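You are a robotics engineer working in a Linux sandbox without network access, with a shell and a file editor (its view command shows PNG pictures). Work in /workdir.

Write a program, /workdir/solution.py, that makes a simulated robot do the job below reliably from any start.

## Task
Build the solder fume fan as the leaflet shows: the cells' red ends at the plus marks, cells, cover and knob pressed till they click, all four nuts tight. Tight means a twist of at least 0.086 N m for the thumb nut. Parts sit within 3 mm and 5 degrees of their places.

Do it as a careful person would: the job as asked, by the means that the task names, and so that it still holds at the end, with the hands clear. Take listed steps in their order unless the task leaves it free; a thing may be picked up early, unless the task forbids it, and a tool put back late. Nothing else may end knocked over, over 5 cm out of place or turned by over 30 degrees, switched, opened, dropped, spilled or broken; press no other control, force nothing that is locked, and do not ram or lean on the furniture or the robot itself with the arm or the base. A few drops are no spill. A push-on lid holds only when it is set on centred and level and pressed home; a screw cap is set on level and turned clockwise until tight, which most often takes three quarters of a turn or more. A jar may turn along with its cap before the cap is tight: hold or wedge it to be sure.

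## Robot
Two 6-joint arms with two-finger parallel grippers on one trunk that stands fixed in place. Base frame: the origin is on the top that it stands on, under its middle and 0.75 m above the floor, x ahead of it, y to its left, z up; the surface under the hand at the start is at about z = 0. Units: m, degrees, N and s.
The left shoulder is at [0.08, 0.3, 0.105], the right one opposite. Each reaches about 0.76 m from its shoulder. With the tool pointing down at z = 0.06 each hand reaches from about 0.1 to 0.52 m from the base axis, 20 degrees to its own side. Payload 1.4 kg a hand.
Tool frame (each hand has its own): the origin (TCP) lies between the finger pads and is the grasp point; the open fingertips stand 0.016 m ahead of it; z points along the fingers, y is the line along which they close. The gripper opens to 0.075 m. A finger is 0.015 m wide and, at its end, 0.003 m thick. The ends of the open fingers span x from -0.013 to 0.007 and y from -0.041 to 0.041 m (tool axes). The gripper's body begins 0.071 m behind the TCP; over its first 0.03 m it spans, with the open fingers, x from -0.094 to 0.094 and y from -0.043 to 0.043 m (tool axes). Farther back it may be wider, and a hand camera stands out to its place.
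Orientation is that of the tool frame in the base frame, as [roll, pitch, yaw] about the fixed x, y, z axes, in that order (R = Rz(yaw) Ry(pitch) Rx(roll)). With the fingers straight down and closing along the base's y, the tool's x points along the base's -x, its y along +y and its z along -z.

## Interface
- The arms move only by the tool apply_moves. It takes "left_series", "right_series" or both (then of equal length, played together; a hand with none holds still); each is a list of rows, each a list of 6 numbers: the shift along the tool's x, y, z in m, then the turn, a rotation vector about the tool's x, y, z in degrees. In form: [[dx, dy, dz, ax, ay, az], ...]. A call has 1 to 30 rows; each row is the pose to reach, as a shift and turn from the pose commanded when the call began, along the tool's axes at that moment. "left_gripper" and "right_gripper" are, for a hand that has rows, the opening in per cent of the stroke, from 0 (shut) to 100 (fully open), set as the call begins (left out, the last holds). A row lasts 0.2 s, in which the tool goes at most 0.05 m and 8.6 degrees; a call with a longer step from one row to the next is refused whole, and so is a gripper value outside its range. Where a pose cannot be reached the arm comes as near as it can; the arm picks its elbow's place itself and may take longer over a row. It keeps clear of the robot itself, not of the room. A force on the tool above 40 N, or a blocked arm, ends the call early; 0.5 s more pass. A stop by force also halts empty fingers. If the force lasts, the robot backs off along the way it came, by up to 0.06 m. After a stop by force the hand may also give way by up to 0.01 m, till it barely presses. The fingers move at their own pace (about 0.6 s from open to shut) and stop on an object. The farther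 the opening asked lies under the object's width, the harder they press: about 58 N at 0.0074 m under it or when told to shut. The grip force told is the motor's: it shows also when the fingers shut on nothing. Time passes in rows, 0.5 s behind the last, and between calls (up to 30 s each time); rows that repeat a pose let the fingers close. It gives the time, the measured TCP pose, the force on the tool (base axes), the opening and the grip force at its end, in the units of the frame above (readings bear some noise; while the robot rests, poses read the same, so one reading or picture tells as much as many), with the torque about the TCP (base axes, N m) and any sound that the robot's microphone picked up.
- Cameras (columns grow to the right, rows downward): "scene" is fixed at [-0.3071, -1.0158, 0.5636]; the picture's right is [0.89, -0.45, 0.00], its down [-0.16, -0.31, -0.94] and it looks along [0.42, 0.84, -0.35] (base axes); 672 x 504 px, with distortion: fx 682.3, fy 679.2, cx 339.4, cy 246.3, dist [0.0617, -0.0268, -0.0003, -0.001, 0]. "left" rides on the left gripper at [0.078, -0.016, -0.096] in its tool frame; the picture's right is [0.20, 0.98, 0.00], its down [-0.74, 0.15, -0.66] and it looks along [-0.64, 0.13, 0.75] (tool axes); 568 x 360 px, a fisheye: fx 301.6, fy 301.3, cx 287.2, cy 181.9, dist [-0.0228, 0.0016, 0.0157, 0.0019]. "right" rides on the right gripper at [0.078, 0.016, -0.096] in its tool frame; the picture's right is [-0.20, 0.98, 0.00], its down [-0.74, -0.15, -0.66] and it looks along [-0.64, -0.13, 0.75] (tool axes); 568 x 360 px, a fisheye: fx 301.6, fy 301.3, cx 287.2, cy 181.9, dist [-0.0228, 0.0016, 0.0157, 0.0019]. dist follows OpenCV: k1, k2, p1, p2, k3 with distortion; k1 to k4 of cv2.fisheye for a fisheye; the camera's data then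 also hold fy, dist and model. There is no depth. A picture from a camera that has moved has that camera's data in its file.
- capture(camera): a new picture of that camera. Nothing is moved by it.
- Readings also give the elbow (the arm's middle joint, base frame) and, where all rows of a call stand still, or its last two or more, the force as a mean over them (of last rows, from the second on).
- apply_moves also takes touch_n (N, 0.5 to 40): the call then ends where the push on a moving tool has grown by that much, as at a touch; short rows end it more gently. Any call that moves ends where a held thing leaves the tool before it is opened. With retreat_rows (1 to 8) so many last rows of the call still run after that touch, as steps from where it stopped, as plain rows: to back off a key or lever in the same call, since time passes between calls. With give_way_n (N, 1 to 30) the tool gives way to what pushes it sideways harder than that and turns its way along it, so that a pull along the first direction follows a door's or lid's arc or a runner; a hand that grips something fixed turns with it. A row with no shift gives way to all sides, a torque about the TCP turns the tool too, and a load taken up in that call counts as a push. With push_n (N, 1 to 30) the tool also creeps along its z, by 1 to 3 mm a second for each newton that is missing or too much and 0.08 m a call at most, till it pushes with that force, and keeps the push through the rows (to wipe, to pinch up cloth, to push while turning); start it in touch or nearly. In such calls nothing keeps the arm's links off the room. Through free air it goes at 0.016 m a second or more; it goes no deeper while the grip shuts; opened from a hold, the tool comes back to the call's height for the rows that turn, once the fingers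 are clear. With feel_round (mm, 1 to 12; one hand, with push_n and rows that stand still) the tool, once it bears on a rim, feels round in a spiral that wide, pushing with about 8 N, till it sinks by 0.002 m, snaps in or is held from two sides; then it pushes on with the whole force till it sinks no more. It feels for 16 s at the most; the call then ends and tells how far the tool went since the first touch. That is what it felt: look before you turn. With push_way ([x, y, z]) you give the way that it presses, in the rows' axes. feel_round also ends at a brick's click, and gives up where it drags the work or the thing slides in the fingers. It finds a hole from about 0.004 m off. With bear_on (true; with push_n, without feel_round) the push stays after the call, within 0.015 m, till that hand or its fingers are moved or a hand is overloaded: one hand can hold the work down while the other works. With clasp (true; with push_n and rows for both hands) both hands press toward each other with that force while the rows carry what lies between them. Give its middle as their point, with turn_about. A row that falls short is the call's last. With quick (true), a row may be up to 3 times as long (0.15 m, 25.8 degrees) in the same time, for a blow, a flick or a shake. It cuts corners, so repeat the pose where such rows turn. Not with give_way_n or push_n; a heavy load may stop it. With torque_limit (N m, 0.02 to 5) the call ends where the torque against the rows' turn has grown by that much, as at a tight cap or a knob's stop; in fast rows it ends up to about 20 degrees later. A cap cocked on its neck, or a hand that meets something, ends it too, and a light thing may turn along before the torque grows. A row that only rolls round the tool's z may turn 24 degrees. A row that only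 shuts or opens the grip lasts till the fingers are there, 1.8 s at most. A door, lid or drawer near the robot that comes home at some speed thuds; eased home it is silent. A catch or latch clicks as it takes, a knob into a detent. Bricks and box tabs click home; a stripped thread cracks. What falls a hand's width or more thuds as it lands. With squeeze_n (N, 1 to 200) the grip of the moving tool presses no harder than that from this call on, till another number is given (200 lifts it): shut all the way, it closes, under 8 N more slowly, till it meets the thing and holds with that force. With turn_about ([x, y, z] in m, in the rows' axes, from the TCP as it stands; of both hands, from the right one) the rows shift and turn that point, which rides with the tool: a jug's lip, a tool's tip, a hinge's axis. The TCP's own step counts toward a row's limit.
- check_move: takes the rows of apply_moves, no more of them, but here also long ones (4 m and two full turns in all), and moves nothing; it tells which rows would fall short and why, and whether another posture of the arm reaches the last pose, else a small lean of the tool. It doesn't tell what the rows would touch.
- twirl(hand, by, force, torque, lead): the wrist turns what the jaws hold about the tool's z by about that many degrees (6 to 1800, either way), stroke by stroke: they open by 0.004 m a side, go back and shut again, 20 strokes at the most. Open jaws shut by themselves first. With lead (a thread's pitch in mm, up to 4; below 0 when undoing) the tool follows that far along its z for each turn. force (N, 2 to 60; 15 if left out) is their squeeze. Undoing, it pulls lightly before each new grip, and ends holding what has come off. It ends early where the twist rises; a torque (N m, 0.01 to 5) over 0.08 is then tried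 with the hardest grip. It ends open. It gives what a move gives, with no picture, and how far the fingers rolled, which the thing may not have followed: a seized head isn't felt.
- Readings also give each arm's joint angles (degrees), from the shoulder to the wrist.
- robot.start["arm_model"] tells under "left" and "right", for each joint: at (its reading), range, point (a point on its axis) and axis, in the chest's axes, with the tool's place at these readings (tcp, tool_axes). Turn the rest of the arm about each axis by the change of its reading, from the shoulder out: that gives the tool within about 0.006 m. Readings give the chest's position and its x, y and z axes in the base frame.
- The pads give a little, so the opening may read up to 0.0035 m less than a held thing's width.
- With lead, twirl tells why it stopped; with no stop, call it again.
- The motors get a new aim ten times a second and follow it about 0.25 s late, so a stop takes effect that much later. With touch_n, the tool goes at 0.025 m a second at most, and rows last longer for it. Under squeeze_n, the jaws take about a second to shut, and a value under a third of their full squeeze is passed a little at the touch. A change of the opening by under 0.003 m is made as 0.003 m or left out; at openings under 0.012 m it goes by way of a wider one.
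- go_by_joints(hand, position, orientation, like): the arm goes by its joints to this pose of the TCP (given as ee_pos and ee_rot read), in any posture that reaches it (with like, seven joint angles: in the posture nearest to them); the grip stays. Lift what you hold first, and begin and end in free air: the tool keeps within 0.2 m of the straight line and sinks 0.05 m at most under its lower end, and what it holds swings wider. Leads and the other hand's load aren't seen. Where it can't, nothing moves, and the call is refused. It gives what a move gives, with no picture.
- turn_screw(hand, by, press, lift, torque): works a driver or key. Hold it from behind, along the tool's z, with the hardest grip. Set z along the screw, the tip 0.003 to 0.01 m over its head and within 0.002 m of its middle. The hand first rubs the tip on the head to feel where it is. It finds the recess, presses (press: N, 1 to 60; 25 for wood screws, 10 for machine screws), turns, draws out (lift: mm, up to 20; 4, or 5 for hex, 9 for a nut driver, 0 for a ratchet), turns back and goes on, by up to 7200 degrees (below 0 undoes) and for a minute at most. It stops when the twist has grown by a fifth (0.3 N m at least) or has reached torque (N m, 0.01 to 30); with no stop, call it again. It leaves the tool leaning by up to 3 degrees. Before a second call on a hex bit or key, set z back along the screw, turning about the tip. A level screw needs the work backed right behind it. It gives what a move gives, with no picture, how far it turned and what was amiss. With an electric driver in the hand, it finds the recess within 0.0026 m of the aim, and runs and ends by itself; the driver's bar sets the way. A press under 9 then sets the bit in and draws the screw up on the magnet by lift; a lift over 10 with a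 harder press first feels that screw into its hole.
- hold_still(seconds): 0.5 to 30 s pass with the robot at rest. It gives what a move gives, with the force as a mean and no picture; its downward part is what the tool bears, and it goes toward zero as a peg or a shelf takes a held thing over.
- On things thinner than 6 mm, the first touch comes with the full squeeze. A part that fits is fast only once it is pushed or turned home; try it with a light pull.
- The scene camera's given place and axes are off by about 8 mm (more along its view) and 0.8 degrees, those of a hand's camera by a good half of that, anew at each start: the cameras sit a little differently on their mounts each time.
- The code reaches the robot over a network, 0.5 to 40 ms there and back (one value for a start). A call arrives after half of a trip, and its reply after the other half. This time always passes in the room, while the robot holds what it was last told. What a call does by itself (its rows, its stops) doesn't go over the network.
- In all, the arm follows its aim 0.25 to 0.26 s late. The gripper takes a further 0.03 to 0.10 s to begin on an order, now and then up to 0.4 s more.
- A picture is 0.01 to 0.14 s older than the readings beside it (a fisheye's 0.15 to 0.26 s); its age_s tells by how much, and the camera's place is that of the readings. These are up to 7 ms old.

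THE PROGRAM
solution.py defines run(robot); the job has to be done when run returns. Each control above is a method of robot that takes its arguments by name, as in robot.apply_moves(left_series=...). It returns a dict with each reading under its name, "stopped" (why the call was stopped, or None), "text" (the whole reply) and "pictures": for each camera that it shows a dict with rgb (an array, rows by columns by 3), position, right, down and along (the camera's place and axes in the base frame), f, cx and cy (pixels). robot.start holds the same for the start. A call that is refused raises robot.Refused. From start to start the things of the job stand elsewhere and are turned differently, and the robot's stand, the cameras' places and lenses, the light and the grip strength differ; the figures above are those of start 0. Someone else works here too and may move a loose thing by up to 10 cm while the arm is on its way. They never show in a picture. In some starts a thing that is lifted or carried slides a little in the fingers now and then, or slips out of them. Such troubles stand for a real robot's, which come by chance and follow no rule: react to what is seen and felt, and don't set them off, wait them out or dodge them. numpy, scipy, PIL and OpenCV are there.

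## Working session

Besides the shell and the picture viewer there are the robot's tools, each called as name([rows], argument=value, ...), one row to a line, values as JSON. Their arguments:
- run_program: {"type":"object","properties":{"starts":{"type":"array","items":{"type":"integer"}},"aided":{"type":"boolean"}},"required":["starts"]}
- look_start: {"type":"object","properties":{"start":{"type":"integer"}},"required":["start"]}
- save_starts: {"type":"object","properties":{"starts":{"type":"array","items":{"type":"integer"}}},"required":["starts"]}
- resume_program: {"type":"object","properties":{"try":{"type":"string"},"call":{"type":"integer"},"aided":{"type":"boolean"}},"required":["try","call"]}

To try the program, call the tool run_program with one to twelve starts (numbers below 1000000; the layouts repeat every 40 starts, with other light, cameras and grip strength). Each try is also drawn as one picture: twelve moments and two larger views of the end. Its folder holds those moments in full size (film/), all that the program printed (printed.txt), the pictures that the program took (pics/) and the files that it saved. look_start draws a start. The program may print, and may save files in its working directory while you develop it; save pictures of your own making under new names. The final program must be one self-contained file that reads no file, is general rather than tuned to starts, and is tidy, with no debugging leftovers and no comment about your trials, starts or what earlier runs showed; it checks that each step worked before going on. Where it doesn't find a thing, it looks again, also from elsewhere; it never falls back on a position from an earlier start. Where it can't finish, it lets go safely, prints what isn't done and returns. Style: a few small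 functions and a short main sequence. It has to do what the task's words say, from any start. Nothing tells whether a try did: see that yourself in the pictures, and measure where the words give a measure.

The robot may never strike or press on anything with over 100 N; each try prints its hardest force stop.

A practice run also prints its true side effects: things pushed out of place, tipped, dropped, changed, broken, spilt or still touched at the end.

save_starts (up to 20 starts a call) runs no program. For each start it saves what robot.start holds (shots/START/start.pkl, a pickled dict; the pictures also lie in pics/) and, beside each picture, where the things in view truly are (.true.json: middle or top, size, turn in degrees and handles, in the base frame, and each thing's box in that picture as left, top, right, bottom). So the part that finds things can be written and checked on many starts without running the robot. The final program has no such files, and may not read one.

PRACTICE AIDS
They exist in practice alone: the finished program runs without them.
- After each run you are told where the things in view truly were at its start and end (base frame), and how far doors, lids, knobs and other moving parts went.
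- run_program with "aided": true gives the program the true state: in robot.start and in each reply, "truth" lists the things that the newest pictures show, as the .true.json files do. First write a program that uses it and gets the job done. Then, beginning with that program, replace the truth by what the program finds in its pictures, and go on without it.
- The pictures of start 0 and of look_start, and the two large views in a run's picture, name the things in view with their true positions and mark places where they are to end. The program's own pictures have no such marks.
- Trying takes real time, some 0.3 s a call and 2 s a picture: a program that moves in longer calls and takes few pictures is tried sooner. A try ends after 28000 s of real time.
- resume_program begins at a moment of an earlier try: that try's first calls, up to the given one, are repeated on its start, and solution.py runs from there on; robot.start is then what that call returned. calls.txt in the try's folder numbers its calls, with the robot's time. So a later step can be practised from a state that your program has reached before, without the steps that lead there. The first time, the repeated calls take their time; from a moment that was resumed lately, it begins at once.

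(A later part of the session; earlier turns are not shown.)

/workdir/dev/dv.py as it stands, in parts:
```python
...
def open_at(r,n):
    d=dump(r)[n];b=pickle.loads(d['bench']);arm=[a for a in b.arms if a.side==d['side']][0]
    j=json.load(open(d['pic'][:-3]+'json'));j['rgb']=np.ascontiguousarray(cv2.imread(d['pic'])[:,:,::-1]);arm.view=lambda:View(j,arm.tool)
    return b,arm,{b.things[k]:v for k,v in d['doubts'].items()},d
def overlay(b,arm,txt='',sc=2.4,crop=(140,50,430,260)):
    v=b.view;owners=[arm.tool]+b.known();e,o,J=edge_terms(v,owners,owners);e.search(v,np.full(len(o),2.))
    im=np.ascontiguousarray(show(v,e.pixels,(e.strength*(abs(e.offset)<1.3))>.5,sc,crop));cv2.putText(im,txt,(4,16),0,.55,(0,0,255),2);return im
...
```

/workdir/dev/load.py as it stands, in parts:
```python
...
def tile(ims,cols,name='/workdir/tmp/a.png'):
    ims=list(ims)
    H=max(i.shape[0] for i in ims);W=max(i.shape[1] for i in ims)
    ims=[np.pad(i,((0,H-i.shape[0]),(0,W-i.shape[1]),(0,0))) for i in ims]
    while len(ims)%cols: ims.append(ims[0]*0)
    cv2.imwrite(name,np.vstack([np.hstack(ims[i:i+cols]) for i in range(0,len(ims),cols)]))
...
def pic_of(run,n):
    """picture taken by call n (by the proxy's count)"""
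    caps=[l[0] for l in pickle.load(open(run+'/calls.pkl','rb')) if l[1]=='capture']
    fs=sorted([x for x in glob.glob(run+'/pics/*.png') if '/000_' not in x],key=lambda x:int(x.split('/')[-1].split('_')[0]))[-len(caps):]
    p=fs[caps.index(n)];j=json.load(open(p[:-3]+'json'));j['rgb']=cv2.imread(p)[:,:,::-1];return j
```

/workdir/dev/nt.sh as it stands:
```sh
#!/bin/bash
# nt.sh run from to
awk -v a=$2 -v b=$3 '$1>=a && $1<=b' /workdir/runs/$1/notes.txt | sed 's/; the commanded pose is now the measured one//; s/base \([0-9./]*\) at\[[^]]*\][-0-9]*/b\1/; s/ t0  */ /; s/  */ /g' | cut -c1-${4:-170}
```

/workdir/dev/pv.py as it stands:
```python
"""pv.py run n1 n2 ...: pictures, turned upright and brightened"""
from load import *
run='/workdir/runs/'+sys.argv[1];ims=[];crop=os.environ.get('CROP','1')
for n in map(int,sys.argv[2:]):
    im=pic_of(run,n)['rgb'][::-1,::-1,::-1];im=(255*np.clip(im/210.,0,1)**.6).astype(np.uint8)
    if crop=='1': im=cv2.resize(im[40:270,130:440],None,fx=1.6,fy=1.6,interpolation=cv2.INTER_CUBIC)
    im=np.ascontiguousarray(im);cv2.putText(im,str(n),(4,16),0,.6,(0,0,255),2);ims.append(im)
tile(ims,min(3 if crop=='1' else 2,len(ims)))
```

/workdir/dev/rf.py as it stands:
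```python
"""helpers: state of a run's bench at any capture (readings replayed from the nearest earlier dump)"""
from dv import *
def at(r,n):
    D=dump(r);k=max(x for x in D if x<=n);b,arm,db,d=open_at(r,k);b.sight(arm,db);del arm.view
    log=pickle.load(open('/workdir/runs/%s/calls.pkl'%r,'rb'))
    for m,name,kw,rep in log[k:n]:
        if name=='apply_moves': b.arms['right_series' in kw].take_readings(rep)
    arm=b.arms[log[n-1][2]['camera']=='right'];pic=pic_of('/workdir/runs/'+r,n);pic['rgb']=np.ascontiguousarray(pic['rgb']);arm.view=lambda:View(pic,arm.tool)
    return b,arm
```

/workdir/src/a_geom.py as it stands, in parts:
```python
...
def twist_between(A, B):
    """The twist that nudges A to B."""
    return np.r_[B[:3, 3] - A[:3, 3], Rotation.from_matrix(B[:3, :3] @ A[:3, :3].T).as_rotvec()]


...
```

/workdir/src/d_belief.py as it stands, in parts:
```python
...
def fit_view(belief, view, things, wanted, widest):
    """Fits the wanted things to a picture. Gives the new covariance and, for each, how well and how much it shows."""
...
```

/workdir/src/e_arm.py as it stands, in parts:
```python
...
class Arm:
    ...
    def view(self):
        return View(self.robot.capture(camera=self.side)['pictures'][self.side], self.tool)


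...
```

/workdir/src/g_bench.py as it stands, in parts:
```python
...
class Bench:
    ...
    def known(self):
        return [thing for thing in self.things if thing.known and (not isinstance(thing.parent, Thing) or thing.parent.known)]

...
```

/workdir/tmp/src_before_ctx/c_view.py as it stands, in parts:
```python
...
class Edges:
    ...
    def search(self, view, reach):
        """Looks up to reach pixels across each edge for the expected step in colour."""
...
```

```bash
cd /workdir && dev/nt.sh 030_start16 395 412 190; dev/nt.sh 030_start16 480 600 190 | cut -c1-170
```

```text
395 t651 move -2.4 h -0.3 [1.3, 1.7, 2.4] gap 11.8
396 t652 grip 17.8 -> 17.6 0N
398 finish r f0.45 b0.83/404 spacer 0.92/36 on[ 67.2 -17.4 15.3] y135 t0.1 
398 STEP 8 fan cpu 100 rss 293
398 choose left at[467.6 23.8 -0.1]41 lean 0 head -139 ideal 1.5
402 approach l f0.86 fan 0.95/167 at[467.9 24.2 -0.1]41 
404 approach l f0.84 fan 0.86/173 at[467.8 22.8 -0.1]41 
406 approach l f0.81 fan 0.00/0 at[467.8 22.8 -0.1]41 LOST 
406 !! Setback: the fan is not where it should be. @try_step,mount,pick,approach,require
406 find fan
410 inspect [468. 23. -0.] False
480 pick r f0.85 frame 0.94/207 in[-0.8 -0.1 -0.0|-0.1 -0.2 0.1] 
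484 enter r f0.90 frame 0.77/208 in[-0.6 -0.1 1.0|-0.0 -0.1 0.1] b0.73/139 
486 enter r f0.91 frame 0.82/208 in[-0.5 -0.1 1.0|-0.0 -0.1 0.1] b0.77/136 
487 t791 move 16.0 h 16.5 [-0.1, -0.2, 0.0] gap 58.9
488 t793 move -4.0 h -0.3 [1.2, 0.1, 2.4] gap 58.9
489 t794 move -2.3 h -0.3 [-0.3, 1.3, 1.5] gap 58.9
490 t796 grip 65.0 -> 65.0 0N
492 finish r f0.92 b0.83/158 frame 0.82/198 on[42.1 8.2 50.2] y-90 t0.2 
492 STEP 10 filter cpu 110 rss 293
492 choose left at[137.9 -85.3 0. ]14 lean 10 head -76 ideal 0.9
496 approach l f0.95 filter 0.99/62 at[138. -85. 0.]14 
498 approach l f0.92 filter 0.90/63 at[138. -85.1 -0. ]14 
500 approach l f0.85 filter 0.89/63 at[137.9 -85.1 0. ]14 
502 approach l f0.82 filter 0.83/63 at[138. -85.4 -0. ]14 lastmiss[-1.4 1.1 -0.6|0.0 0.0 -0.2]
503 t816 grip 36.0 -> 38.2 23N
504 pick l f0.80 filter 0.87/46 in[-0.0 0.1 0.0|0.1 0.6 -0.1] 
508 enter l f0.70 filter 0.61/44 in[-0.0 0.1 0.1|0.2 0.4 -0.0] b0.89/70 
510 enter l f0.70 filter 0.51/46 in[0.1 0.0 0.1|0.2 -0.2 0.0] b0.83/63 
512 enter l f0.72 filter 0.56/46 in[0.2 0.0 0.1|0.3 -0.3 0.0] b0.84/60 lastmiss[0.8 -1.8 -0.0|0.0 0.0 0.3]
514 enter l f0.73 filter 0.63/46 in[0.2 -0.0 0.1|0.3 -0.4 0.1] b0.89/61 lastmiss[1.6 0.5 -0.0|0.0 0.0 0.5]
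516 enter l f0.75 filter 0.64/46 in[0.2 -0.0 0.0|0.4 -0.4 0.1] b0.88/61 lastmiss[1.4 0.4 -0.0|0.0 0.0 -0.0]
518 enter l f0.73 filter 0.54/43 in[0.3 -0.0 0.0|0.4 -0.4 0.1] b0.84/62 lastmiss[1.1 0.7 -0.0|0.0 0.0 0.1]
519 t837 move 3.0 h 9.3 [1.3, -3.1, 2.4] gap 38.2
521 enter l f0.70 filter 0.52/43 in[0.3 -0.0 0.0|0.4 -0.4 0.1] b0.80/63 lastmiss[-0.2 0.4 -0.0|0.0 0.0 0.1]
522 t842 move 3.0 h 9.2 [0.4, -1.4, 1.7] gap 38.2
524 enter l f0.69 filter 0.53/43 in[0.3 -0.1 -0.0|0.4 -0.4 0.1] b0.84/63 lastmiss[-0.2 0.0 -0.0|0.0 0.0 -0.2]
525 t847 move 3.0 h 9.4 [2.4, -2.4, 2.9] gap 38.2
527 enter l f0.73 filter 0.53/43 in[0.3 -0.1 -0.0|0.4 -0.4 0.1] b0.83/63 lastmiss[-0.0 -0.6 -0.0|0.0 0.0 -0.2]
528 t852 move 3.0 h 9.4 [0.4, -2.6, 2.0] gap 38.4
530 enter l f0.72 filter 0.53/43 in[0.3 -0.1 -0.1|0.5 -0.4 0.1] b0.85/62 lastmiss[0.4 0.5 -0.0|0.0 -0.0 -0.1]
532 enter l f0.71 filter 0.51/43 in[0.3 -0.1 -0.1|0.5 -0.5 0.1] b0.83/62 lastmiss[-1.0 -0.7 -0.0|0.0 0.0 -0.2]
534 enter l f0.74 filter 0.59/45 in[0.4 -0.1 -0.1|0.5 -0.5 0.1] b0.89/62 lastmiss[-1.1 -0.4 -0.0|0.0 0.0 0.2]
535 t862 move 3.0 h 9.3 [1.1, -1.4, 1.5] gap 38.2
537 enter l f0.78 filter 0.58/45 in[0.4 -0.1 -0.2|0.5 -0.4 0.2] b0.89/61 lastmiss[-0.2 0.2 -0.0|0.0 0.0 0.3]
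539 enter l f0.72 filter 0.56/45 in[0.5 -0.2 -0.2|0.5 -0.4 0.2] b0.85/62 lastmiss[1.3 0.5 -0.0|0.0 0.0 0.3]
541 enter l f0.74 filter 0.51/42 in[0.5 -0.2 -0.3|0.5 -0.4 0.2] b0.83/63 lastmiss[1.2 0.5 -0.0|0.0 -0.0 -0.1]
542 t873 move 3.0 h 9.7 [0.4, -0.8, 2.0] gap 38.4
544 enter l f0.70 filter 0.51/42 in[0.5 -0.2 -0.3|0.5 -0.4 0.2] b0.85/64 lastmiss[0.4 -0.2 -0.0|0.0 -0.0 -0.1]
545 t878 move 3.0 h 9.5 [1.3, -3.4, 2.3] gap 38.2
547 enter l f0.71 filter 0.55/42 in[0.5 -0.2 -0.3|0.5 -0.4 0.2] b0.84/62 lastmiss[-0.6 -0.1 -0.0|0.0 -0.0 -0.2]
547 !! Setback: the filter did not go in. @try_step,mount,enter
547 aside filter
550 put_aside l f0.91 filter 0.96/44 in[0.3 -0.2 -0.7|0.5 1.7 0.1] 
552 t891 grip 44.0 -> 44.2 0N
553 t893 choose left at[279.3 175.2 0. ]60 lean 10 head -30 ideal 0.9
556 approach l f0.99 filter 0.97/63 at[279.4 175. 0. ]60 
558 approach l f0.99 filter 0.96/63 at[279.3 174.9 0. ]60 
560 approach l f0.88 filter 0.89/63 at[279.6 174.7 0. ]60 
562 approach l f0.88 filter 0.90/63 at[279.5 174.5 0. ]60 lastmiss[-0.7 -0.9 2.6|-0.0 0.0 -0.4]
564 approach l f0.89 filter 0.89/63 at[279.3 174.4 -0. ]60 lastmiss[-0.2 -1.5 2.6|-0.0 0.0 -0.1]
566 approach l f0.90 filter 0.96/63 at[279.5 174.5 -0. ]61 lastmiss[1.1 -1.8 2.5|-0.0 0.0 -0.0]
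567 t906 grip 36.0 -> 38.1 21N
568 pick l f0.85 filter 0.81/46 in[-0.6 0.0 -0.3|0.1 -0.1 -0.0] 
572 enter l f0.76 filter 0.44/44 in[-0.6 0.0 -0.3|0.2 -0.2 -0.0] b0.00/0 
574 enter l f0.68 filter 0.57/43 in[-0.5 0.0 -0.3|0.2 -0.1 -0.0] b0.84/62 
575 t917 move 3.0 h 7.5 [-1.3, 2.8, 0.5] gap 38.1
576 t919 move 6.0 h 7.9 [-0.3, 2.2, -1.1] gap 38.1
577 t920 grip 44.0 -> 44.1 0N
579 finish l f0.89 b0.00/0 filter 0.97/32 on[39. 7.6 56.8] y90 t0.7 
579 !! Setback: the filter is not on its seat. @try_step
579 choose right on[39. 7.6 56.8] y90 t0.7 lean 10 head -1 ideal 0.9
583 approach r f0.96 filter 0.96/45 on[41.1 5.1 57.7] y90 t0.5 
585 approach r f0.91 filter 0.96/45 on[41.2 4.3 57.6] y90 t0.5 
587 approach r f0.86 filter 0.96/45 on[41.1 4. 57.5] y90 t0.6 
589 approach r f0.86 filter 0.96/45 on[41.1 3.9 57.5] y90 t0.6 lastmiss[-0.9 1.9 -2.1|0.0 -0.0 0.4]
591 approach r f0.87 filter 0.96/45 on[41.1 3.9 57.5] y90 t0.6 lastmiss[-0.9 1.9 -2.0|0.0 0.0 0.3]
593 approach r f0.88 filter 0.96/45 on[41. 3.8 57.5] y90 t0.6 lastmiss[-0.9 1.8 -2.0|0.0 0.0 0.3]
595 approach r f0.88 filter 0.96/45 on[41. 3.9 57.5] y90 t0.6 lastmiss[-0.9 1.8 -2.0|0.0 0.0 0.1]
595 !! Setback: the fingers did not get down round the filter. @try_step,mount,pick,approach
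595 choose left on[41. 3.9 57.5] y90 t0.6 lean 10 head -90 ideal 0.9
599 approach l f0.94 filter 0.97/32 on[38.9 7.3 57.4] y90 t0.7 
```

```bash
cd /workdir && cat tmp/rp.log; dev/nt.sh 030_start16 165 183 190; cd dev && python pv.py 030_start16 186 244 307 406 521 579
```

```text
/workdir/runs/030_start14 77
/workdir/runs/030_start3 83
165 t277 move -5.7 h -1.4 [-0.4, -0.1, 2.0] gap 15.5
166 t279 grip 21.5 -> 21.6 0N
168 finish l f0.95 b0.95/449 
168 STEP 4 spacer cpu 54 rss 293
168 choose right at[138.5 -0.8 0. ]-6 lean 0 head 69 ideal 0.7
172 approach r f0.78 spacer 0.96/44 at[138.6 -0.7 0. ]-6 
174 approach r f0.71 spacer 0.96/49 at[138.6 -0.8 0. ]-7 
176 approach r f0.58 spacer 0.85/49 at[138.5 -0.7 0. ]-7 
177 t303 grip 9.2 -> 11.1 25N
178 pick r f0.68 spacer 0.71/30 in[-0.9 0.1 -0.1|0.1 0.2 0.0] 
182 enter r f0.97 spacer 0.55/30 in[-1.0 0.2 -0.3|0.1 -0.2 0.0] b0.00/0 
```

View /workdir/tmp/a.png

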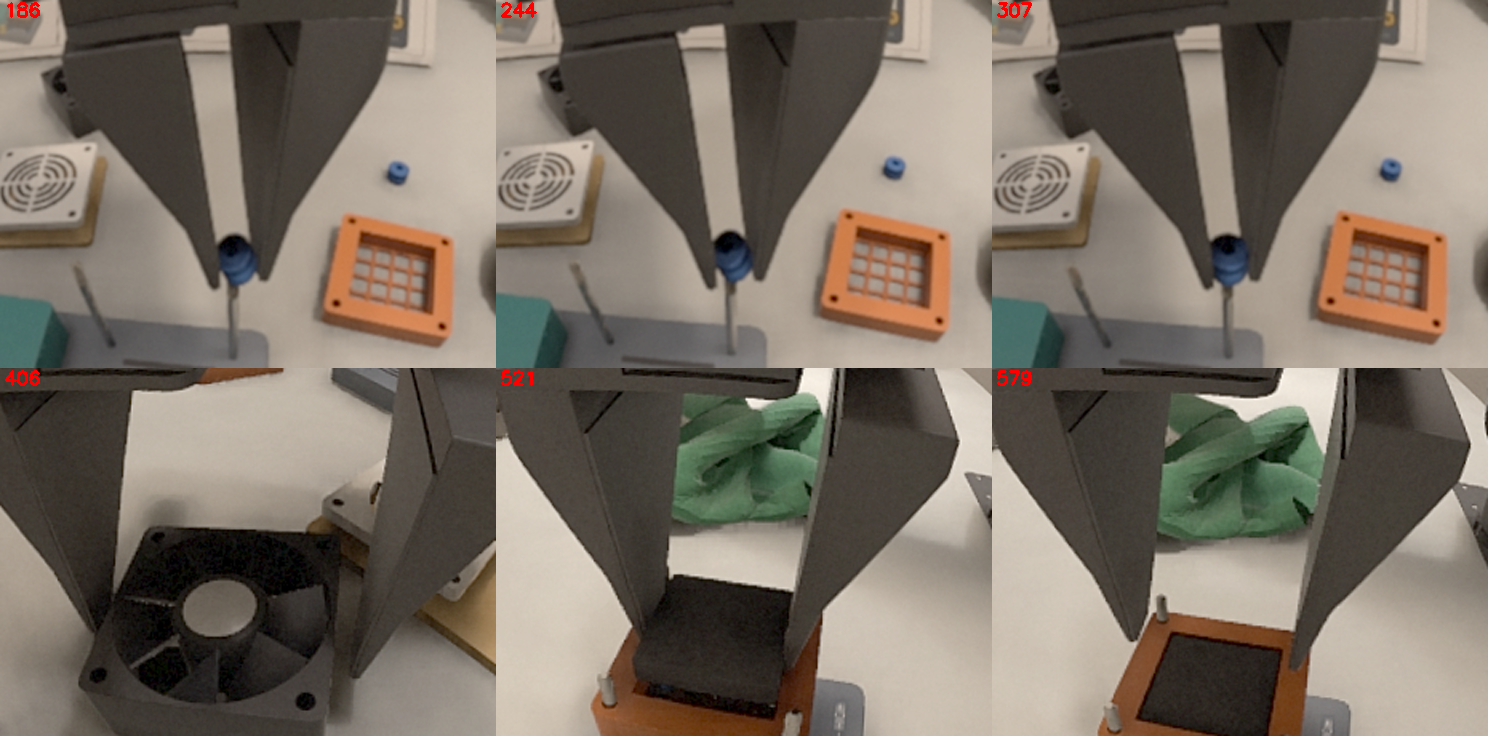

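```bash
cd /workdir/dev && cat load.py | head -80; cat > pz.py <<'E'
"""pz.py run:n ...: fingertip zooms"""
from load import *
ims=[];z=float(os.environ.get('Z',4));w=int(os.environ.get('W',45))
for a in sys.argv[1:]:
    if ':' in a: r,a=a.split(':');run='/workdir/runs/'+r
    n=int(a);p=pic_of(run,n);im=p['rgb'][::-1,::-1,::-1];im=(255*np.clip(im/210.,0,1)**.6).astype(np.uint8)
    log=pickle.load(open(run+'/calls.pkl','rb'));right=log[n-1][2]['camera']=='right'
    cx=283 if right else 280;im=cv2.resize(im[200-w:200+w,cx-w:cx+w],None,fx=z,fy=z,interpolation=cv2.INTER_CUBIC)
    im=np.ascontiguousarray(im);cv2.putText(im,str(n),(4,16),0,.6,(0,0,255),2);ims.append(im)
tile(ims,min(int(os.environ.get('C',4)),len(ims)))
E
W=35 Z=4.2 C=5 python pz.py 030_start16:176 178 182 186 223 236 238 242 298 301 305 323 325 329 335
```

```text
import glob,os,pickle,json,time,sys
os.environ.setdefault('OMP_NUM_THREADS','1');os.environ.setdefault('OPENBLAS_NUM_THREADS','1')
for _f in sorted(glob.glob(os.environ.get('SRC','/workdir/src')+'/*.py')): exec(compile(open(_f).read(),_f,'exec'))
np.set_printoptions(linewidth=200,suppress=True,precision=2)
def show(view,pix=(),good=None,sc=2,crop=None):
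    im=(255*np.clip(view.rgb[:,:,::-1]/210.,0,1)**0.65).astype(np.uint8)
    im=cv2.resize(im,None,fx=sc,fy=sc,interpolation=cv2.INTER_CUBIC)
    for i,uv in enumerate(pix):
        cv2.circle(im,tuple((((uv+.5)*sc-.5)*16).astype(int).tolist()),14,(0,255,0) if good is None or good[i] else (255,0,255),-1,cv2.LINE_AA,4)
    im=np.ascontiguousarray(im[::-1,::-1])
    if crop: im=im[int(crop[1]*sc):int(crop[3]*sc),int(crop[0]*sc):int(crop[2]*sc)]
    return im
def tile(ims,cols,name='/workdir/tmp/a.png'):
    ims=list(ims)
    H=max(i.shape[0] for i in ims);W=max(i.shape[1] for i in ims)
    ims=[np.pad(i,((0,H-i.shape[0]),(0,W-i.shape[1]),(0,0))) for i in ims]
    while len(ims)%cols: ims.append(ims[0]*0)
    cv2.imwrite(name,np.vstack([np.hstack(ims[i:i+cols]) for i in range(0,len(ims),cols)]))
KIND={'fume fan base':'base','rubber spacer':'spacer','square fan':'fan','filter frame':'frame','carbon filter':'filter','fan guard':'guard','round cell':'cell','thumb nut':'nut','cell cover':'cover'}
def kind_of(t): return KIND.get(t['name'],'knob' if 'knob' in t['name'] else None)
def true_pose(t):
    k=kind_of(t); c=t['centre']
    z={'cell':c[2],'guard':t['foot_top_z'][0]}.get(k,0)
    return flat_pose((c[0],c[1],z),t['yaw'])
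def nominal(side):
    s=1 if side=='left' else -1
    return pose((.0782,-s*.0163,-.0958),Rotation.from_euler('xyz',(-41.04,0,90-s*11.705),degrees=True).as_matrix())
PIL={'left':np.array([.06,.3,.105]),'right':np.array([.06,-.3,.105])}
def truth_of(s,extra=()):
    tr={}
    for f in glob.glob(f'/workdir/shots/{s%40}/pics/*.true.json'):
        for t in json.load(open(f))['things']: tr[(t['name'],tuple(t['centre'][:2]))]=t
    for t in extra: tr.setdefault((t['name'],tuple(t['centre'][:2])),t)
    return [t for t in tr.values() if kind_of(t)]
class FakeRobot:
    start=pickle.load(open('/workdir/shots/0/start.pkl','rb'))
def load_survey(path,arms):
    L=pickle.load(open(path,'rb'));views=[]
    for l in L:
        t=arms[l['side']].tool;t.q,t.play,t.gap=l['q'],l['play'],l['gap'];v=View(l['pic'],t);v.T=t.camera.T;v.side=l['side'];views.append(v)
    s=int(path.split('start')[1].split('/')[0])
    return views,truth_of(s,[t for l in L for t in l.get('truth') or []])
def rect(views,T,half,res=.25,power=6):
    g=np.arange(-half,half,res)*MM;X,Y=np.meshgrid(g,-g);P=act(T,np.stack([X,Y,0*X],-1));acc=0;W=1e-12
    for v in views:
        px=v.pixels(P);e=v.T[:3,3];d=np.linalg.norm(P-e,axis=-1);s=slice(None,None,8)
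        Tt=v.T@inverse(v.tool.camera.local);pcs=[(so,Tt@pose((0,sd*v.gap/2,0))) for sd in FINGERS for so in FINGERS[sd]]+[(PALM,Tt)]
        free=np.isinf(cast(pcs,e,((P-e)/d[...,None])[s,s].reshape(-1,3))[0]).reshape(d[s,s].shape)
        free=cv2.resize(cv2.erode(free.astype(np.uint8),np.ones((3,3))),d.shape[::-1])
        w=(v.inside(px)*free*(.2/d)**power)[...,None];acc=acc+w*cv2.remap(v.rgb,px.astype(np.float32),None,cv2.INTER_CUBIC);W=W+w
    im=(255*np.clip(acc/W/210,0,1)**.65).astype(np.uint8)[:,:,::-1].copy()
    for k in np.arange(-(half//10)*10,half,10): 
        i=int((k+half)/res);im[i,:6]=im[:6,i]=(0,0,255)
    return im
def calibrated(path):
    B=Belief();arms={s:Arm(FakeRobot,s,B) for s in PIL};views,tr=load_survey(path,arms);things=[]
    for t in tr:
        th=Thing(B,kind_of(t)); th.put(None,true_pose(t),spread(1,1,.15,.15,.15,1)); things.append(th)
    P0=B.P.copy()
    for p in range(3):
        B.P=P0.copy()
        for v in views: observe(B,v,things,things)
    return B,arms,views,things
def pic_of(run,n):
    """picture taken by call n (by the proxy's count)"""
    caps=[l[0] for l in pickle.load(open(run+'/calls.pkl','rb')) if l[1]=='capture']
    fs=sorted([x for x in glob.glob(run+'/pics/*.png') if '/000_' not in x],key=lambda x:int(x.split('/')[-1].split('_')[0]))[-len(caps):]
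    p=fs[caps.index(n)];j=json.load(open(p[:-3]+'json'));j['rgb']=cv2.imread(p)[:,:,::-1];return j
```

View /workdir/tmp/a.png

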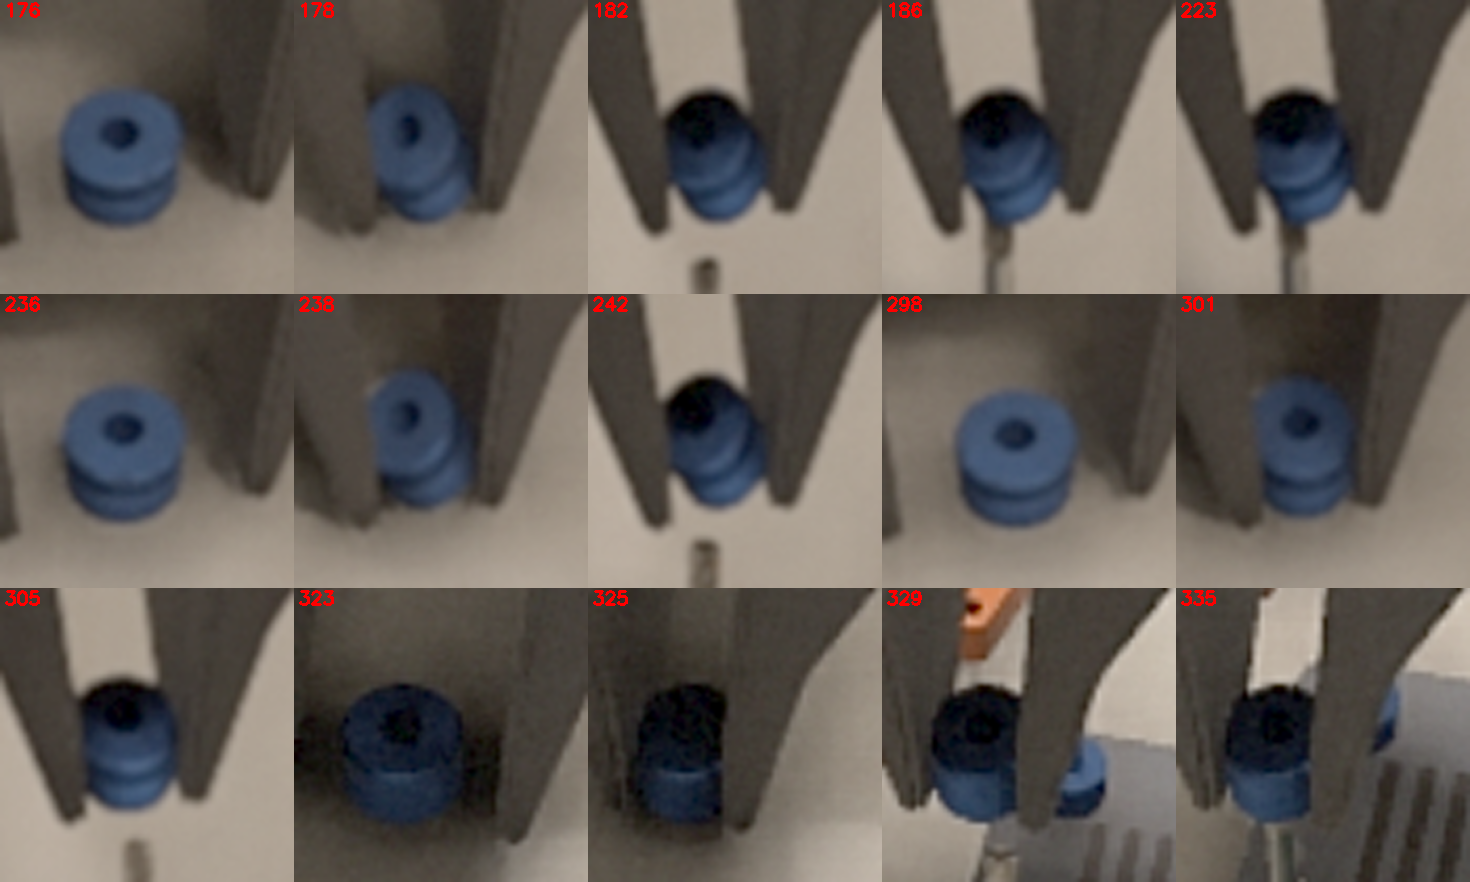

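```bash
cd /workdir && ls runs | tail -32 | tr '\n' ' '; cat tmp/rp.log; cat > dev/t_sp.py <<'E'
import glob,re
for f in sorted(glob.glob('/workdir/runs/02[5-9]*/notes.txt')+glob.glob('/workdir/runs/03*/notes.txt')):
    L=open(f).read().split('\n')
    for i,l in enumerate(L):
        m=re.search(r'^(\d+) t\d+ +grip 9.2 -> ([\d.]+) (\d+)N',l)
        if m:
            nx=L[i+1];s=re.search(r'(pick|enter) (\w) f[\d.]+ spacer ([\d.]+)/\d+ in\[(.*?)\|',nx);n=0;sc=[]
            for k in L[i+1:]:
                if 'STEP' in k or '!!' in k: break
                n+='move 50.0' in k
                e=re.search(r'enter \w f[\d.]+ spacer ([\d.]+)',k)
                if e: sc.append(float(e[1]))
            ch=[x for x in L[:i] if 'choose' in x][-1]
            print(f.split('/')[-2][:3]+'/'+f.split('/')[-2][9:],m[1],m[2],m[3],s.groups()[1:] if s else '', 'n',n,'sc %.2f'%(sum(sc)/max(len(sc),1)),re.search(r'lean \S+',ch)[0],'!!' if '!!' in k else '')
E
python dev/t_sp.py | tr -d "()',"
```

```text
018_start0 019_start0 020_start0 021_start0 022_start0 023_start0 024_start0 025_start0 026_start0 027_start0 027_start15 027_start18 027_start2 027_start24 027_start3 027_start37 027_start5 028_start0 029_start1 029_start10 029_start11 029_start4 029_start6 029_start7 029_start8 029_start9 030_start12 030_start13 030_start14 030_start15 030_start16 030_start3 /workdir/runs/030_start14 77
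/workdir/runs/030_start3 83
029/1 145 10.5 9 r 0.79 -1.7 -0.1 -0.8 n 1 sc 0.64 lean 10 
029/1 168 10.9 11 r 0.75 -0.2 -0.2 -0.2 n 1 sc 0.80 lean 0 
029/1 193 10.5 9 r 0.57 -1.3 -0.0 -0.8 n 0 sc 0.00 lean 0 !!
029/1 210 7.8 49  n 0 sc 0.00 lean 0 !!
029/1 222 8.2 50  n 0 sc 0.00 lean 0 !!
029/1 231 9.5 18 r 0.95 -0.0 -0.1 0.0 n 1 sc 0.72 lean 0 
029/1 258 10.5 10 r 0.91 -0.8 -0.1 -0.5 n 1 sc 0.89 lean 0 
029/10 245 10.4 11 l 0.57 0.0 0.0 0.1 n 1 sc 0.54 lean 0 
029/10 268 10.7 12 l 0.58 -0.9 -0.1 -0.3 n 1 sc 0.58 lean 0 
029/10 292 10.7 10 l 0.59 -0.2 0.1 -0.5 n 0 sc 0.00 lean 0 !!
029/10 312 10.7 10 l 0.67 -0.1 0.1 0.1 n 1 sc 0.26 lean 0 
029/10 337 10.7 10 r 0.90 0.2 -0.1 0.2 n 1 sc 0.78 lean 0 
029/11 177 9.7 18 l 0.68 0.1 0.0 0.2 n 0 sc 0.00 lean 0 !!
029/11 199 10.4 13 l 0.68 -0.9 0.1 -0.9 n 1 sc 0.55 lean 0 
029/11 227 10.0 17 r 0.84 -0.3 -0.1 -0.0 n 2 sc 0.85 lean 0 
029/11 255 10.4 22 r 0.68 -0.9 0.1 -0.4 n 8 sc 0.83 lean 0 !!
029/11 304 9.6 17 r 0.92 0.4 -0.2 0.2 n 1 sc 0.85 lean 0 
029/11 328 10.4 9 l 0.56 -0.7 -0.1 -0.3 n 2 sc 0.55 lean 10 
029/4 156 10.9 9 r 0.80 0.4 -0.1 0.1 n 1 sc 0.90 lean 0 
029/4 184 10.4 11 l 0.71 -0.4 0.1 -0.2 n 1 sc 0.64 lean 0 
029/4 209 10.9 10 l 0.65 -0.3 0.0 -0.1 n 1 sc 0.59 lean 0 
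029/4 236 11.2 19 l 0.00 -1.3 0.0 -0.8 n 2 sc 0.43 lean 10 
029/6 140 10.8 9 r 0.93 -0.6 -0.1 -0.7 n 1 sc 0.86 lean 0 
029/6 167 10.4 9 l 0.64 -0.1 -0.0 0.0 n 1 sc 0.66 lean 0 
029/6 192 10.4 8 l 0.83 0.2 0.1 -0.2 n 1 sc 0.53 lean 0 
029/6 218 8.3 46  n 0 sc 0.00 lean 10 !!
029/6 227 10.4 11 l 0.70 -0.4 -0.0 -0.1 n 1 sc 0.72 lean 10 
029/7 152 9.9 16 r 0.81 -0.5 -0.1 -0.4 n 1 sc 0.84 lean 0 
029/7 179 10.5 9 l 0.64 0.0 0.2 -0.4 n 1 sc 0.66 lean 0 
029/7 204 10.5 10 l 0.67 -0.3 0.1 -0.5 n 2 sc 0.54 lean 0 
029/7 235 10.5 10 r 0.98 -0.4 -0.2 -0.8 n 2 sc 0.76 lean 0 
029/8 142 9.7 17 r 0.83 -0.3 -0.1 -0.2 n 1 sc 0.92 lean 0 
029/8 169 9.7 21 r 0.83 0.2 -0.1 0.4 n 1 sc 0.78 lean 0 
029/8 195 10.5 9 r 0.89 0.4 -0.1 0.3 n 1 sc 0.85 lean 0 
029/8 222 10.5 10 r 0.88 -0.9 -0.1 -0.5 n 1 sc 0.53 lean 10 
029/9 155 9.5 19 r 0.93 0.0 -0.0 0.0 n 1 sc 0.85 lean 0 
029/9 206 10.9 10 l 0.73 -0.3 0.1 -0.5 n 1 sc 0.61 lean 10 
029/9 231 9.5 18 l 0.62 0.1 0.1 -0.1 n 1 sc 0.61 lean 0 
029/9 257 10.7 12 r 0.94 0.0 -0.1 -0.3 n 1 sc 0.73 lean 0 
030/12 152 10.5 14 r 0.85 -2.0 -0.2 -0.4 n 1 sc 0.89 lean 0 
030/12 180 10.6 14 l 0.64 -0.7 0.1 -0.2 n 1 sc 0.25 lean 0 
030/12 203 9.5 19 l 0.68 -0.3 0.1 -0.1 n 1 sc 0.40 lean 0 
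030/12 235 10.2 15 r 0.93 -0.2 -0.1 -0.1 n 1 sc 0.90 lean -10 
030/13 152 10.0 19 r 0.87 0.5 -0.1 0.1 n 1 sc 0.87 lean 0 
030/13 176 10.4 11 l 0.66 -0.4 0.0 -0.2 n 2 sc 0.46 lean 10 
030/13 205 10.4 14 r 0.81 1.5 -0.1 0.1 n 6 sc 0.59 lean 0 
030/13 246 10.8 9 r 0.83 -1.0 -0.1 -0.2 n 1 sc 0.76 lean 0 
030/14 162 10.5 9 r 0.96 -0.1 -0.2 -0.2 n 1 sc 0.88 lean 0 
030/14 188 10.5 14 l 0.63 0.3 0.0 -0.0 n 1 sc 0.72 lean 0 
030/14 216 8.4 50  n 0 sc 0.00 lean 0 !!
030/14 225 10.9 10 l 0.86 -0.2 0.0 -0.1 n 1 sc 0.23 lean 0 
030/15 164 10.5 11 r 0.84 -0.9 -0.2 -0.2 n 1 sc 0.91 lean 0 
030/15 193 10.5 10 r 0.85 -0.2 -0.1 -0.2 n 1 sc 0.83 lean 0 
030/15 218 10.9 11 r 0.94 -0.5 -0.1 -0.1 n 1 sc 0.95 lean 0 
030/16 177 11.1 25 r 0.71 -0.9 0.1 -0.1 n 9 sc 0.60 lean 0 !!
030/16 237 10.8 25 r 0.70 -1.7 0.0 -0.1 n 11 sc 0.60 lean 0 !!
030/16 300 10.4 14 r 0.85 -0.3 -0.2 -0.1 n 1 sc 0.88 lean 0 
030/16 324 10.2 13 l 0.53 0.2 0.0 -0.1 n 1 sc 0.65 lean 0 
030/16 352 9.7 18 r 1.00 -0.0 -0.2 -0.1 n 1 sc 0.77 lean 0 
030/16 375 10.6 11 r 0.72 -0.9 -0.2 -0.3 n 1 sc 0.76 lean 0 
030/3 149 10.4 10 r 0.91 -1.5 -0.3 -0.3 n 4 sc 0.91 lean 0 
030/3 189 10.6 9 r 0.93 0.8 -0.1 0.1 n 1 sc 0.99 lean 0 
030/3 216 10.8 10 r 0.97 -0.2 -0.2 -0.1 n 4 sc 0.97 lean 0 
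030/3 303 11.2 15 r 0.00 0.0 0.0 0.0 n 0 sc 0.00 lean 0 !!
```

```bash
cd /workdir && dev/nt.sh 030_start16 406 470 150; cat tmp/rp.log; cat dev/t_hard.py; cat dev/t_dry.py
```

```text
406 approach l f0.81 fan 0.00/0 at[467.8 22.8 -0.1]41 LOST 
406 !! Setback: the fan is not where it should be. @try_step,mount,pick,approach,require
406 find fan
410 inspect [468. 23. -0.] False
416 inspect [468. 24. 0.] False
419 inspect [352. 250. 0.] False
424 inspect [310. 232. 0.] False
427 inspect [418. 14. 0.] True
427 found fan at[467.4 23. 0. ]42
427 choose left at[467.4 23. 0. ]42 lean 10 head -48 ideal 1.5
430 approach l f0.89 fan 0.89/172 at[467.6 22.2 0. ]42 
432 approach l f0.87 fan 0.88/179 at[468. 22.6 0. ]42 
434 approach l f0.91 fan 0.84/183 at[467.9 22.7 0. ]42 
436 approach l f0.91 fan 0.84/183 at[467.9 22.8 0. ]42 lastmiss[-1.0 0.4 4.1|-0.0 -0.0 0.0]
438 approach l f0.92 fan 0.85/183 at[467.8 22.7 -0. ]42 lastmiss[-0.2 -0.2 2.6|-0.0 -0.0 -0.0]
439 t723 grip 0.0 -> 58.9 58N
440 pick l f0.82 fan 0.76/167 in[0.3 0.0 0.0|-0.0 -0.3 0.0] 
444 enter l f0.94 fan 0.78/167 in[0.2 0.1 0.0|-0.1 -0.2 -0.0] b0.87/257 
446 enter l f0.94 fan 0.75/168 in[0.2 0.2 0.1|-0.1 -0.3 -0.0] b0.84/211 
448 enter l f0.94 fan 0.73/167 in[0.2 0.2 0.1|-0.2 -0.3 -0.1] b0.84/209 lastmiss[-2.0 -0.1 -0.0|0.0 0.0 0.1]
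450 enter l f0.94 fan 0.73/167 in[0.1 0.2 0.1|-0.2 -0.3 -0.1] b0.86/227 lastmiss[-0.4 -0.9 -0.0|0.0 0.0 0.0]
452 enter l f0.92 fan 0.74/167 in[0.1 0.2 0.1|-0.2 -0.3 -0.1] b0.84/210 lastmiss[-0.6 0.5 -0.0|0.0 0.0 0.1]
454 enter l f0.95 fan 0.00/0 in[0.1 0.2 0.2|-0.2 -0.3 -0.1] b0.78/230 lastmiss[0.9 -0.3 -0.0|0.0 0.0 0.0]
456 enter l f0.93 fan 0.00/0 in[0.1 0.2 0.2|-0.2 -0.3 -0.1] b0.77/228 lastmiss[0.5 0.9 -0.0|0.0 0.0 0.1]
457 t747 move 41.0 h 43.4 [1.0, -1.2, -0.6] gap 58.9
458 t750 move 18.5 h 20.7 [0.1, 0.2, -1.0] gap 58.9
459 t752 move -4.0 h 4.7 [-0.1, -2.1, 3.0] gap 58.9
460 t753 bear 5 z 3.8 tilt 0.5 [0.0, 0.0, 5.7] [0.22, 0.04, 0.06]
461 t754 bear 9 z 3.3 tilt 0.5 [0.5, -3.2, 9.1] [0.44, 0.2, 0.07]
462 t756 bear 13 z 2.4 tilt 0.3 [0.6, -2.2, 13.7] [0.34, 0.19, 0.03]
463 t758 move 0.4 h 4.6 [-1.5, 1.5, 0.3] gap 58.9
464 t760 grip 65.0 -> 65.0 0N
466 finish l f0.98 b0.87/124 fan 0.74/154 on[42.1 8.2 25. ] y90 t0.2 
466 STEP 9 frame cpu 108 rss 293
466 choose right at[ 329.1 -160.2 0.1]77 lean 10 head -13 ideal 1.0
470 approach r f0.88 frame 0.97/214 at[ 328.8 -160.4 0.1]77 
/workdir/runs/030_start14 77
/workdir/runs/030_start3 83
/workdir/runs/030_start15 68
/workdir/runs/030_start16 228
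from load import *
def one(s):
    b=Bench(FakeRobot);b.trunk.put(None,pose(),np.zeros(6));b.clutter=np.zeros(field_grid(MAP_CELL,0).shape[:2],bool);out=[]
    for t in truth_of(s):
        th=[x for x in b.things if x.kind==kind_of(t) and not x.known]
        if th: th[0].put(None,true_pose(t),np.zeros(6))
    for t in b.known():
        if t.kind not in('nut','spacer','filter'): continue
        P=Planner(b,t);P.obstacles=Obstacles([b.trunk,b.base])
        r=P.ratings(t.T,open_gap(t.kind),head_room(t.kind));key=min(r,key=lambda k:r[k][0]);c,G=r[key]
        if c>2.5:
            T=t.T@G
            out.append('%d %s %s cost %.1f %s lean %d heading %.0f trunk %s base %.1f q %s'%(s,t.kind,t.T[:2,3]*1e3,c,key[0].side,key[1],(yaw_of(T)+360)%360-180,Obstacles([b.trunk]).clearances(T,open_gap(t.kind))[1:]*1e3,Obstacles([b.base]).clearances(T,open_gap(t.kind)).min()*1e3,key[0].tool.angles_for(T).round()))
    return out
import multiprocessing as mp
with mp.Pool(2) as p:
    for r in p.imap(one,range(40)):
        for x in r: print(x)
"""kinematic dry run: no pictures, perfect arm"""
import load
from load import *
import traceback;VERB=os.environ.get('V')
class Dry:
    Refused=KeyError
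    def __init__(s):
        s.start=dict(FakeRobot.start);s.r=dict(s.start);s.T={k:read_pose(s.r,k) for k in PIL};s.t=0;s.n=0;s.b=None;s.kind=None;s.minroom=1;s.tight=set();s.pics=0
    def apply_moves(s,**kw):
        side='left' if 'left_series' in kw else 'right';rows=np.array(kw[side+'_series']);k=3 if kw.get('quick') else 1;assert 1<=len(rows)<=30
        P=[pose()]+[pose(r[:3],Rotation.from_rotvec(r[3:],degrees=True).as_matrix()) for r in rows]
        for A,B in zip(P,P[1:]):
            t=twist_between(A,B)
            assert np.linalg.norm(t[:3])<=.05*k and np.degrees(np.linalg.norm(t[3:]))<=8.6*k,('step',t)
        arm=s.b.arms[side=='right']
        for B in P[1:]:
            q=arm_angles(inverse(arm.pillar)@s.T[side]@B);assert joint_room(q)>0,q
            T=arm.tool.pose_at(q)
            if T[0,3]<.24:
                c=Obstacles([s.b.trunk]).clearances(arm,T,round(min(kw.get(side+'_gripper',arm.tool.gap/.00075)*.00075,.075),3));s.minroom=min(s.minroom,c.min())
                if c.min()<0 and VERB: print(s.kind,side,[f.name for f in traceback.extract_stack()[-7:-2]],T[:3,3]*1e3,q,c*1e3)
        stop=False
        if 'torque_limit' in kw and s.step.part.parent is s.b.base:
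            s.strokes.append(np.abs(rows[-1,3:]).max());stop=s.step.part in s.tight or sum(s.strokes)>2300
            if stop: s.tight.add(s.step.part);P=P[:1]
        s.T[side]=s.T[side]@P[-1];s.t+=.2*len(rows)+.5;s.n+=1
        r=s.r;r[side+'_ee_pos']=s.T[side][:3,3];r[side+'_ee_rot']=Rotation.from_matrix(s.T[side][:3,:3]).as_euler('xyz',degrees=True)
        if side+'_gripper' in kw:
            g=kw[side+'_gripper']*.00075;w=(GRIPS[s.kind][0]-1.2)*MM if s.kind else 0
            r[side+'_finger_gap']=max(g,w);r[side+'_grasp_force']=10*(g<w)
        r['stopped']=None;r['heard']='snap'
        if stop: r['stopped']='torque'
        return r
def one(s):
    r=Dry();b=Bench(r);r.b=b;out=[];t0=time.process_time()
    b.trunk.put(None,pose(),np.zeros(6));b.clutter=np.zeros(field_grid(MAP_CELL,0).shape[:2],bool)
    for t in truth_of(s):
        th=[x for x in b.things if x.kind==kind_of(t) and not x.known]
        if th: th[0].put(None,true_pose(t),np.zeros(6))
    for k,t in enumerate(b.things):
        if not t.known: t.put(None,flat_pose((*next(Planner(b,t).spots(t))[:2],LEVELS.get(t.kind,(0,))[-1]*MM)),np.zeros(6))
    b.far=max(act(T,so.points)[:,0].max() for t in b.known() for so,T in t.pieces())
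    def sight(arm,d): r.pics+=1;return []
    b.sight=sight;steps=leaflet();log=[]
    load.print=lambda m:log.append(m+'@'+','.join(x.name for x in traceback.extract_tb(sys.exception().__traceback__)[2:]))
    cg=load.choose_grip
    def choose(bench,parts,step):
        thing,arm,G,ideal=o=cg(bench,parts,step);c=Planner(bench,thing).cost(arm,thing.T@G,open_gap(thing.kind),head_room(thing.kind))
        out.append('%s%s%d %.0f/%.0f'%(step.kind[:2],arm.side[0].upper(),round((180-tilt_of(G))/10*-np.sign(G[2,0])),c,ideal)) if c>2.5 or ideal>2.5 or tilt_of(G)<165 else 0;return o
    load.choose_grip=choose
    ff=load.Fitting.finish
    def fin(self):
        if self.thing.kind=='nut': self.move(3.4*MM);self.height=lambda:3.4*MM
        ff(self)
    load.Fitting.finish=fin
    try:
        for st in steps+steps[-4:]:
            r.kind=st.kind;r.step=st;r.strokes=[];carry_out(b,st,steps)
            if len(r.strokes)>1: out.append('[%d]'%r.strokes[0])
    except Setback as e: log.append('GIVE UP '+str(e))
    load.choose_grip=cg;load.Fitting.finish=ff
    return '%2d t%d n%d p%d cpu%d room%.0f '%(s,r.t,r.n,r.pics,time.process_time()-t0,r.minroom*1e3)+' '.join(out)+' '+' '.join(dict.fromkeys(log))
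if __name__=='__main__':
    import multiprocessing as mp
    cv2.setNumThreads(1)
    with mp.Pool(2) as p:
        for r in p.imap(one,[int(a) for a in sys.argv[1:]] or range(40)): print(r,flush=True)
```

```bash
cd /workdir/dev && cat > t.py <<'E'
from rf import *
r='030_start16';ims=[]
for n in (404,406,410,416):
    b,arm=at(r,n) if n>406 else open_at(r,n)[:2]
    fan=[t for t in b.things if t.kind=='fan'][0];fan.known=True
    b.view=arm.view();P,sc=fit_view(b.belief,b.view,b.known(),[fan],30);b.view.T=arm.tool.camera.T
    print(n,sc[fan],fan.T[:3,3],arm.tool.q,twist_between(arm.tool.T,fan.T)[:3]*1e3)
    ims.append(overlay(b,arm,'%d %.2f'%(n,sc[fan][0]),2.2,(120,40,450,320)))
tile(ims,2)
E
python t.py
```

```text
404 (np.float64(0.13568775137891684), np.float64(179.12983539074878)) [ 0.47  0.02 -0.  ] [-40.08  53.84  44.15  81.11  -0.74 -98.41] [  5.57  -3.4  -42.89]
406 (np.float64(0.1632870173555165), np.float64(186.07185676263663)) [ 0.47  0.02 -0.  ] [-40.35  53.22  49.24  75.85  -0.85 -98.32] [  5.03  -1.55 -25.34]
410 (np.float64(0.9341867705967855), np.float64(79.25770566146093)) [ 0.47  0.02 -0.  ] [35.07 42.31 48.6  60.32  7.89 11.06] [  -3.59    3.84 -126.47]
416 (np.float64(0.8625929739105782), np.float64(99.74627321950322)) [ 0.47  0.02 -0.  ] [-38.44  36.5   57.83  57.85  17.89  35.99] [  -0.34    2.69 -123.07]
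```

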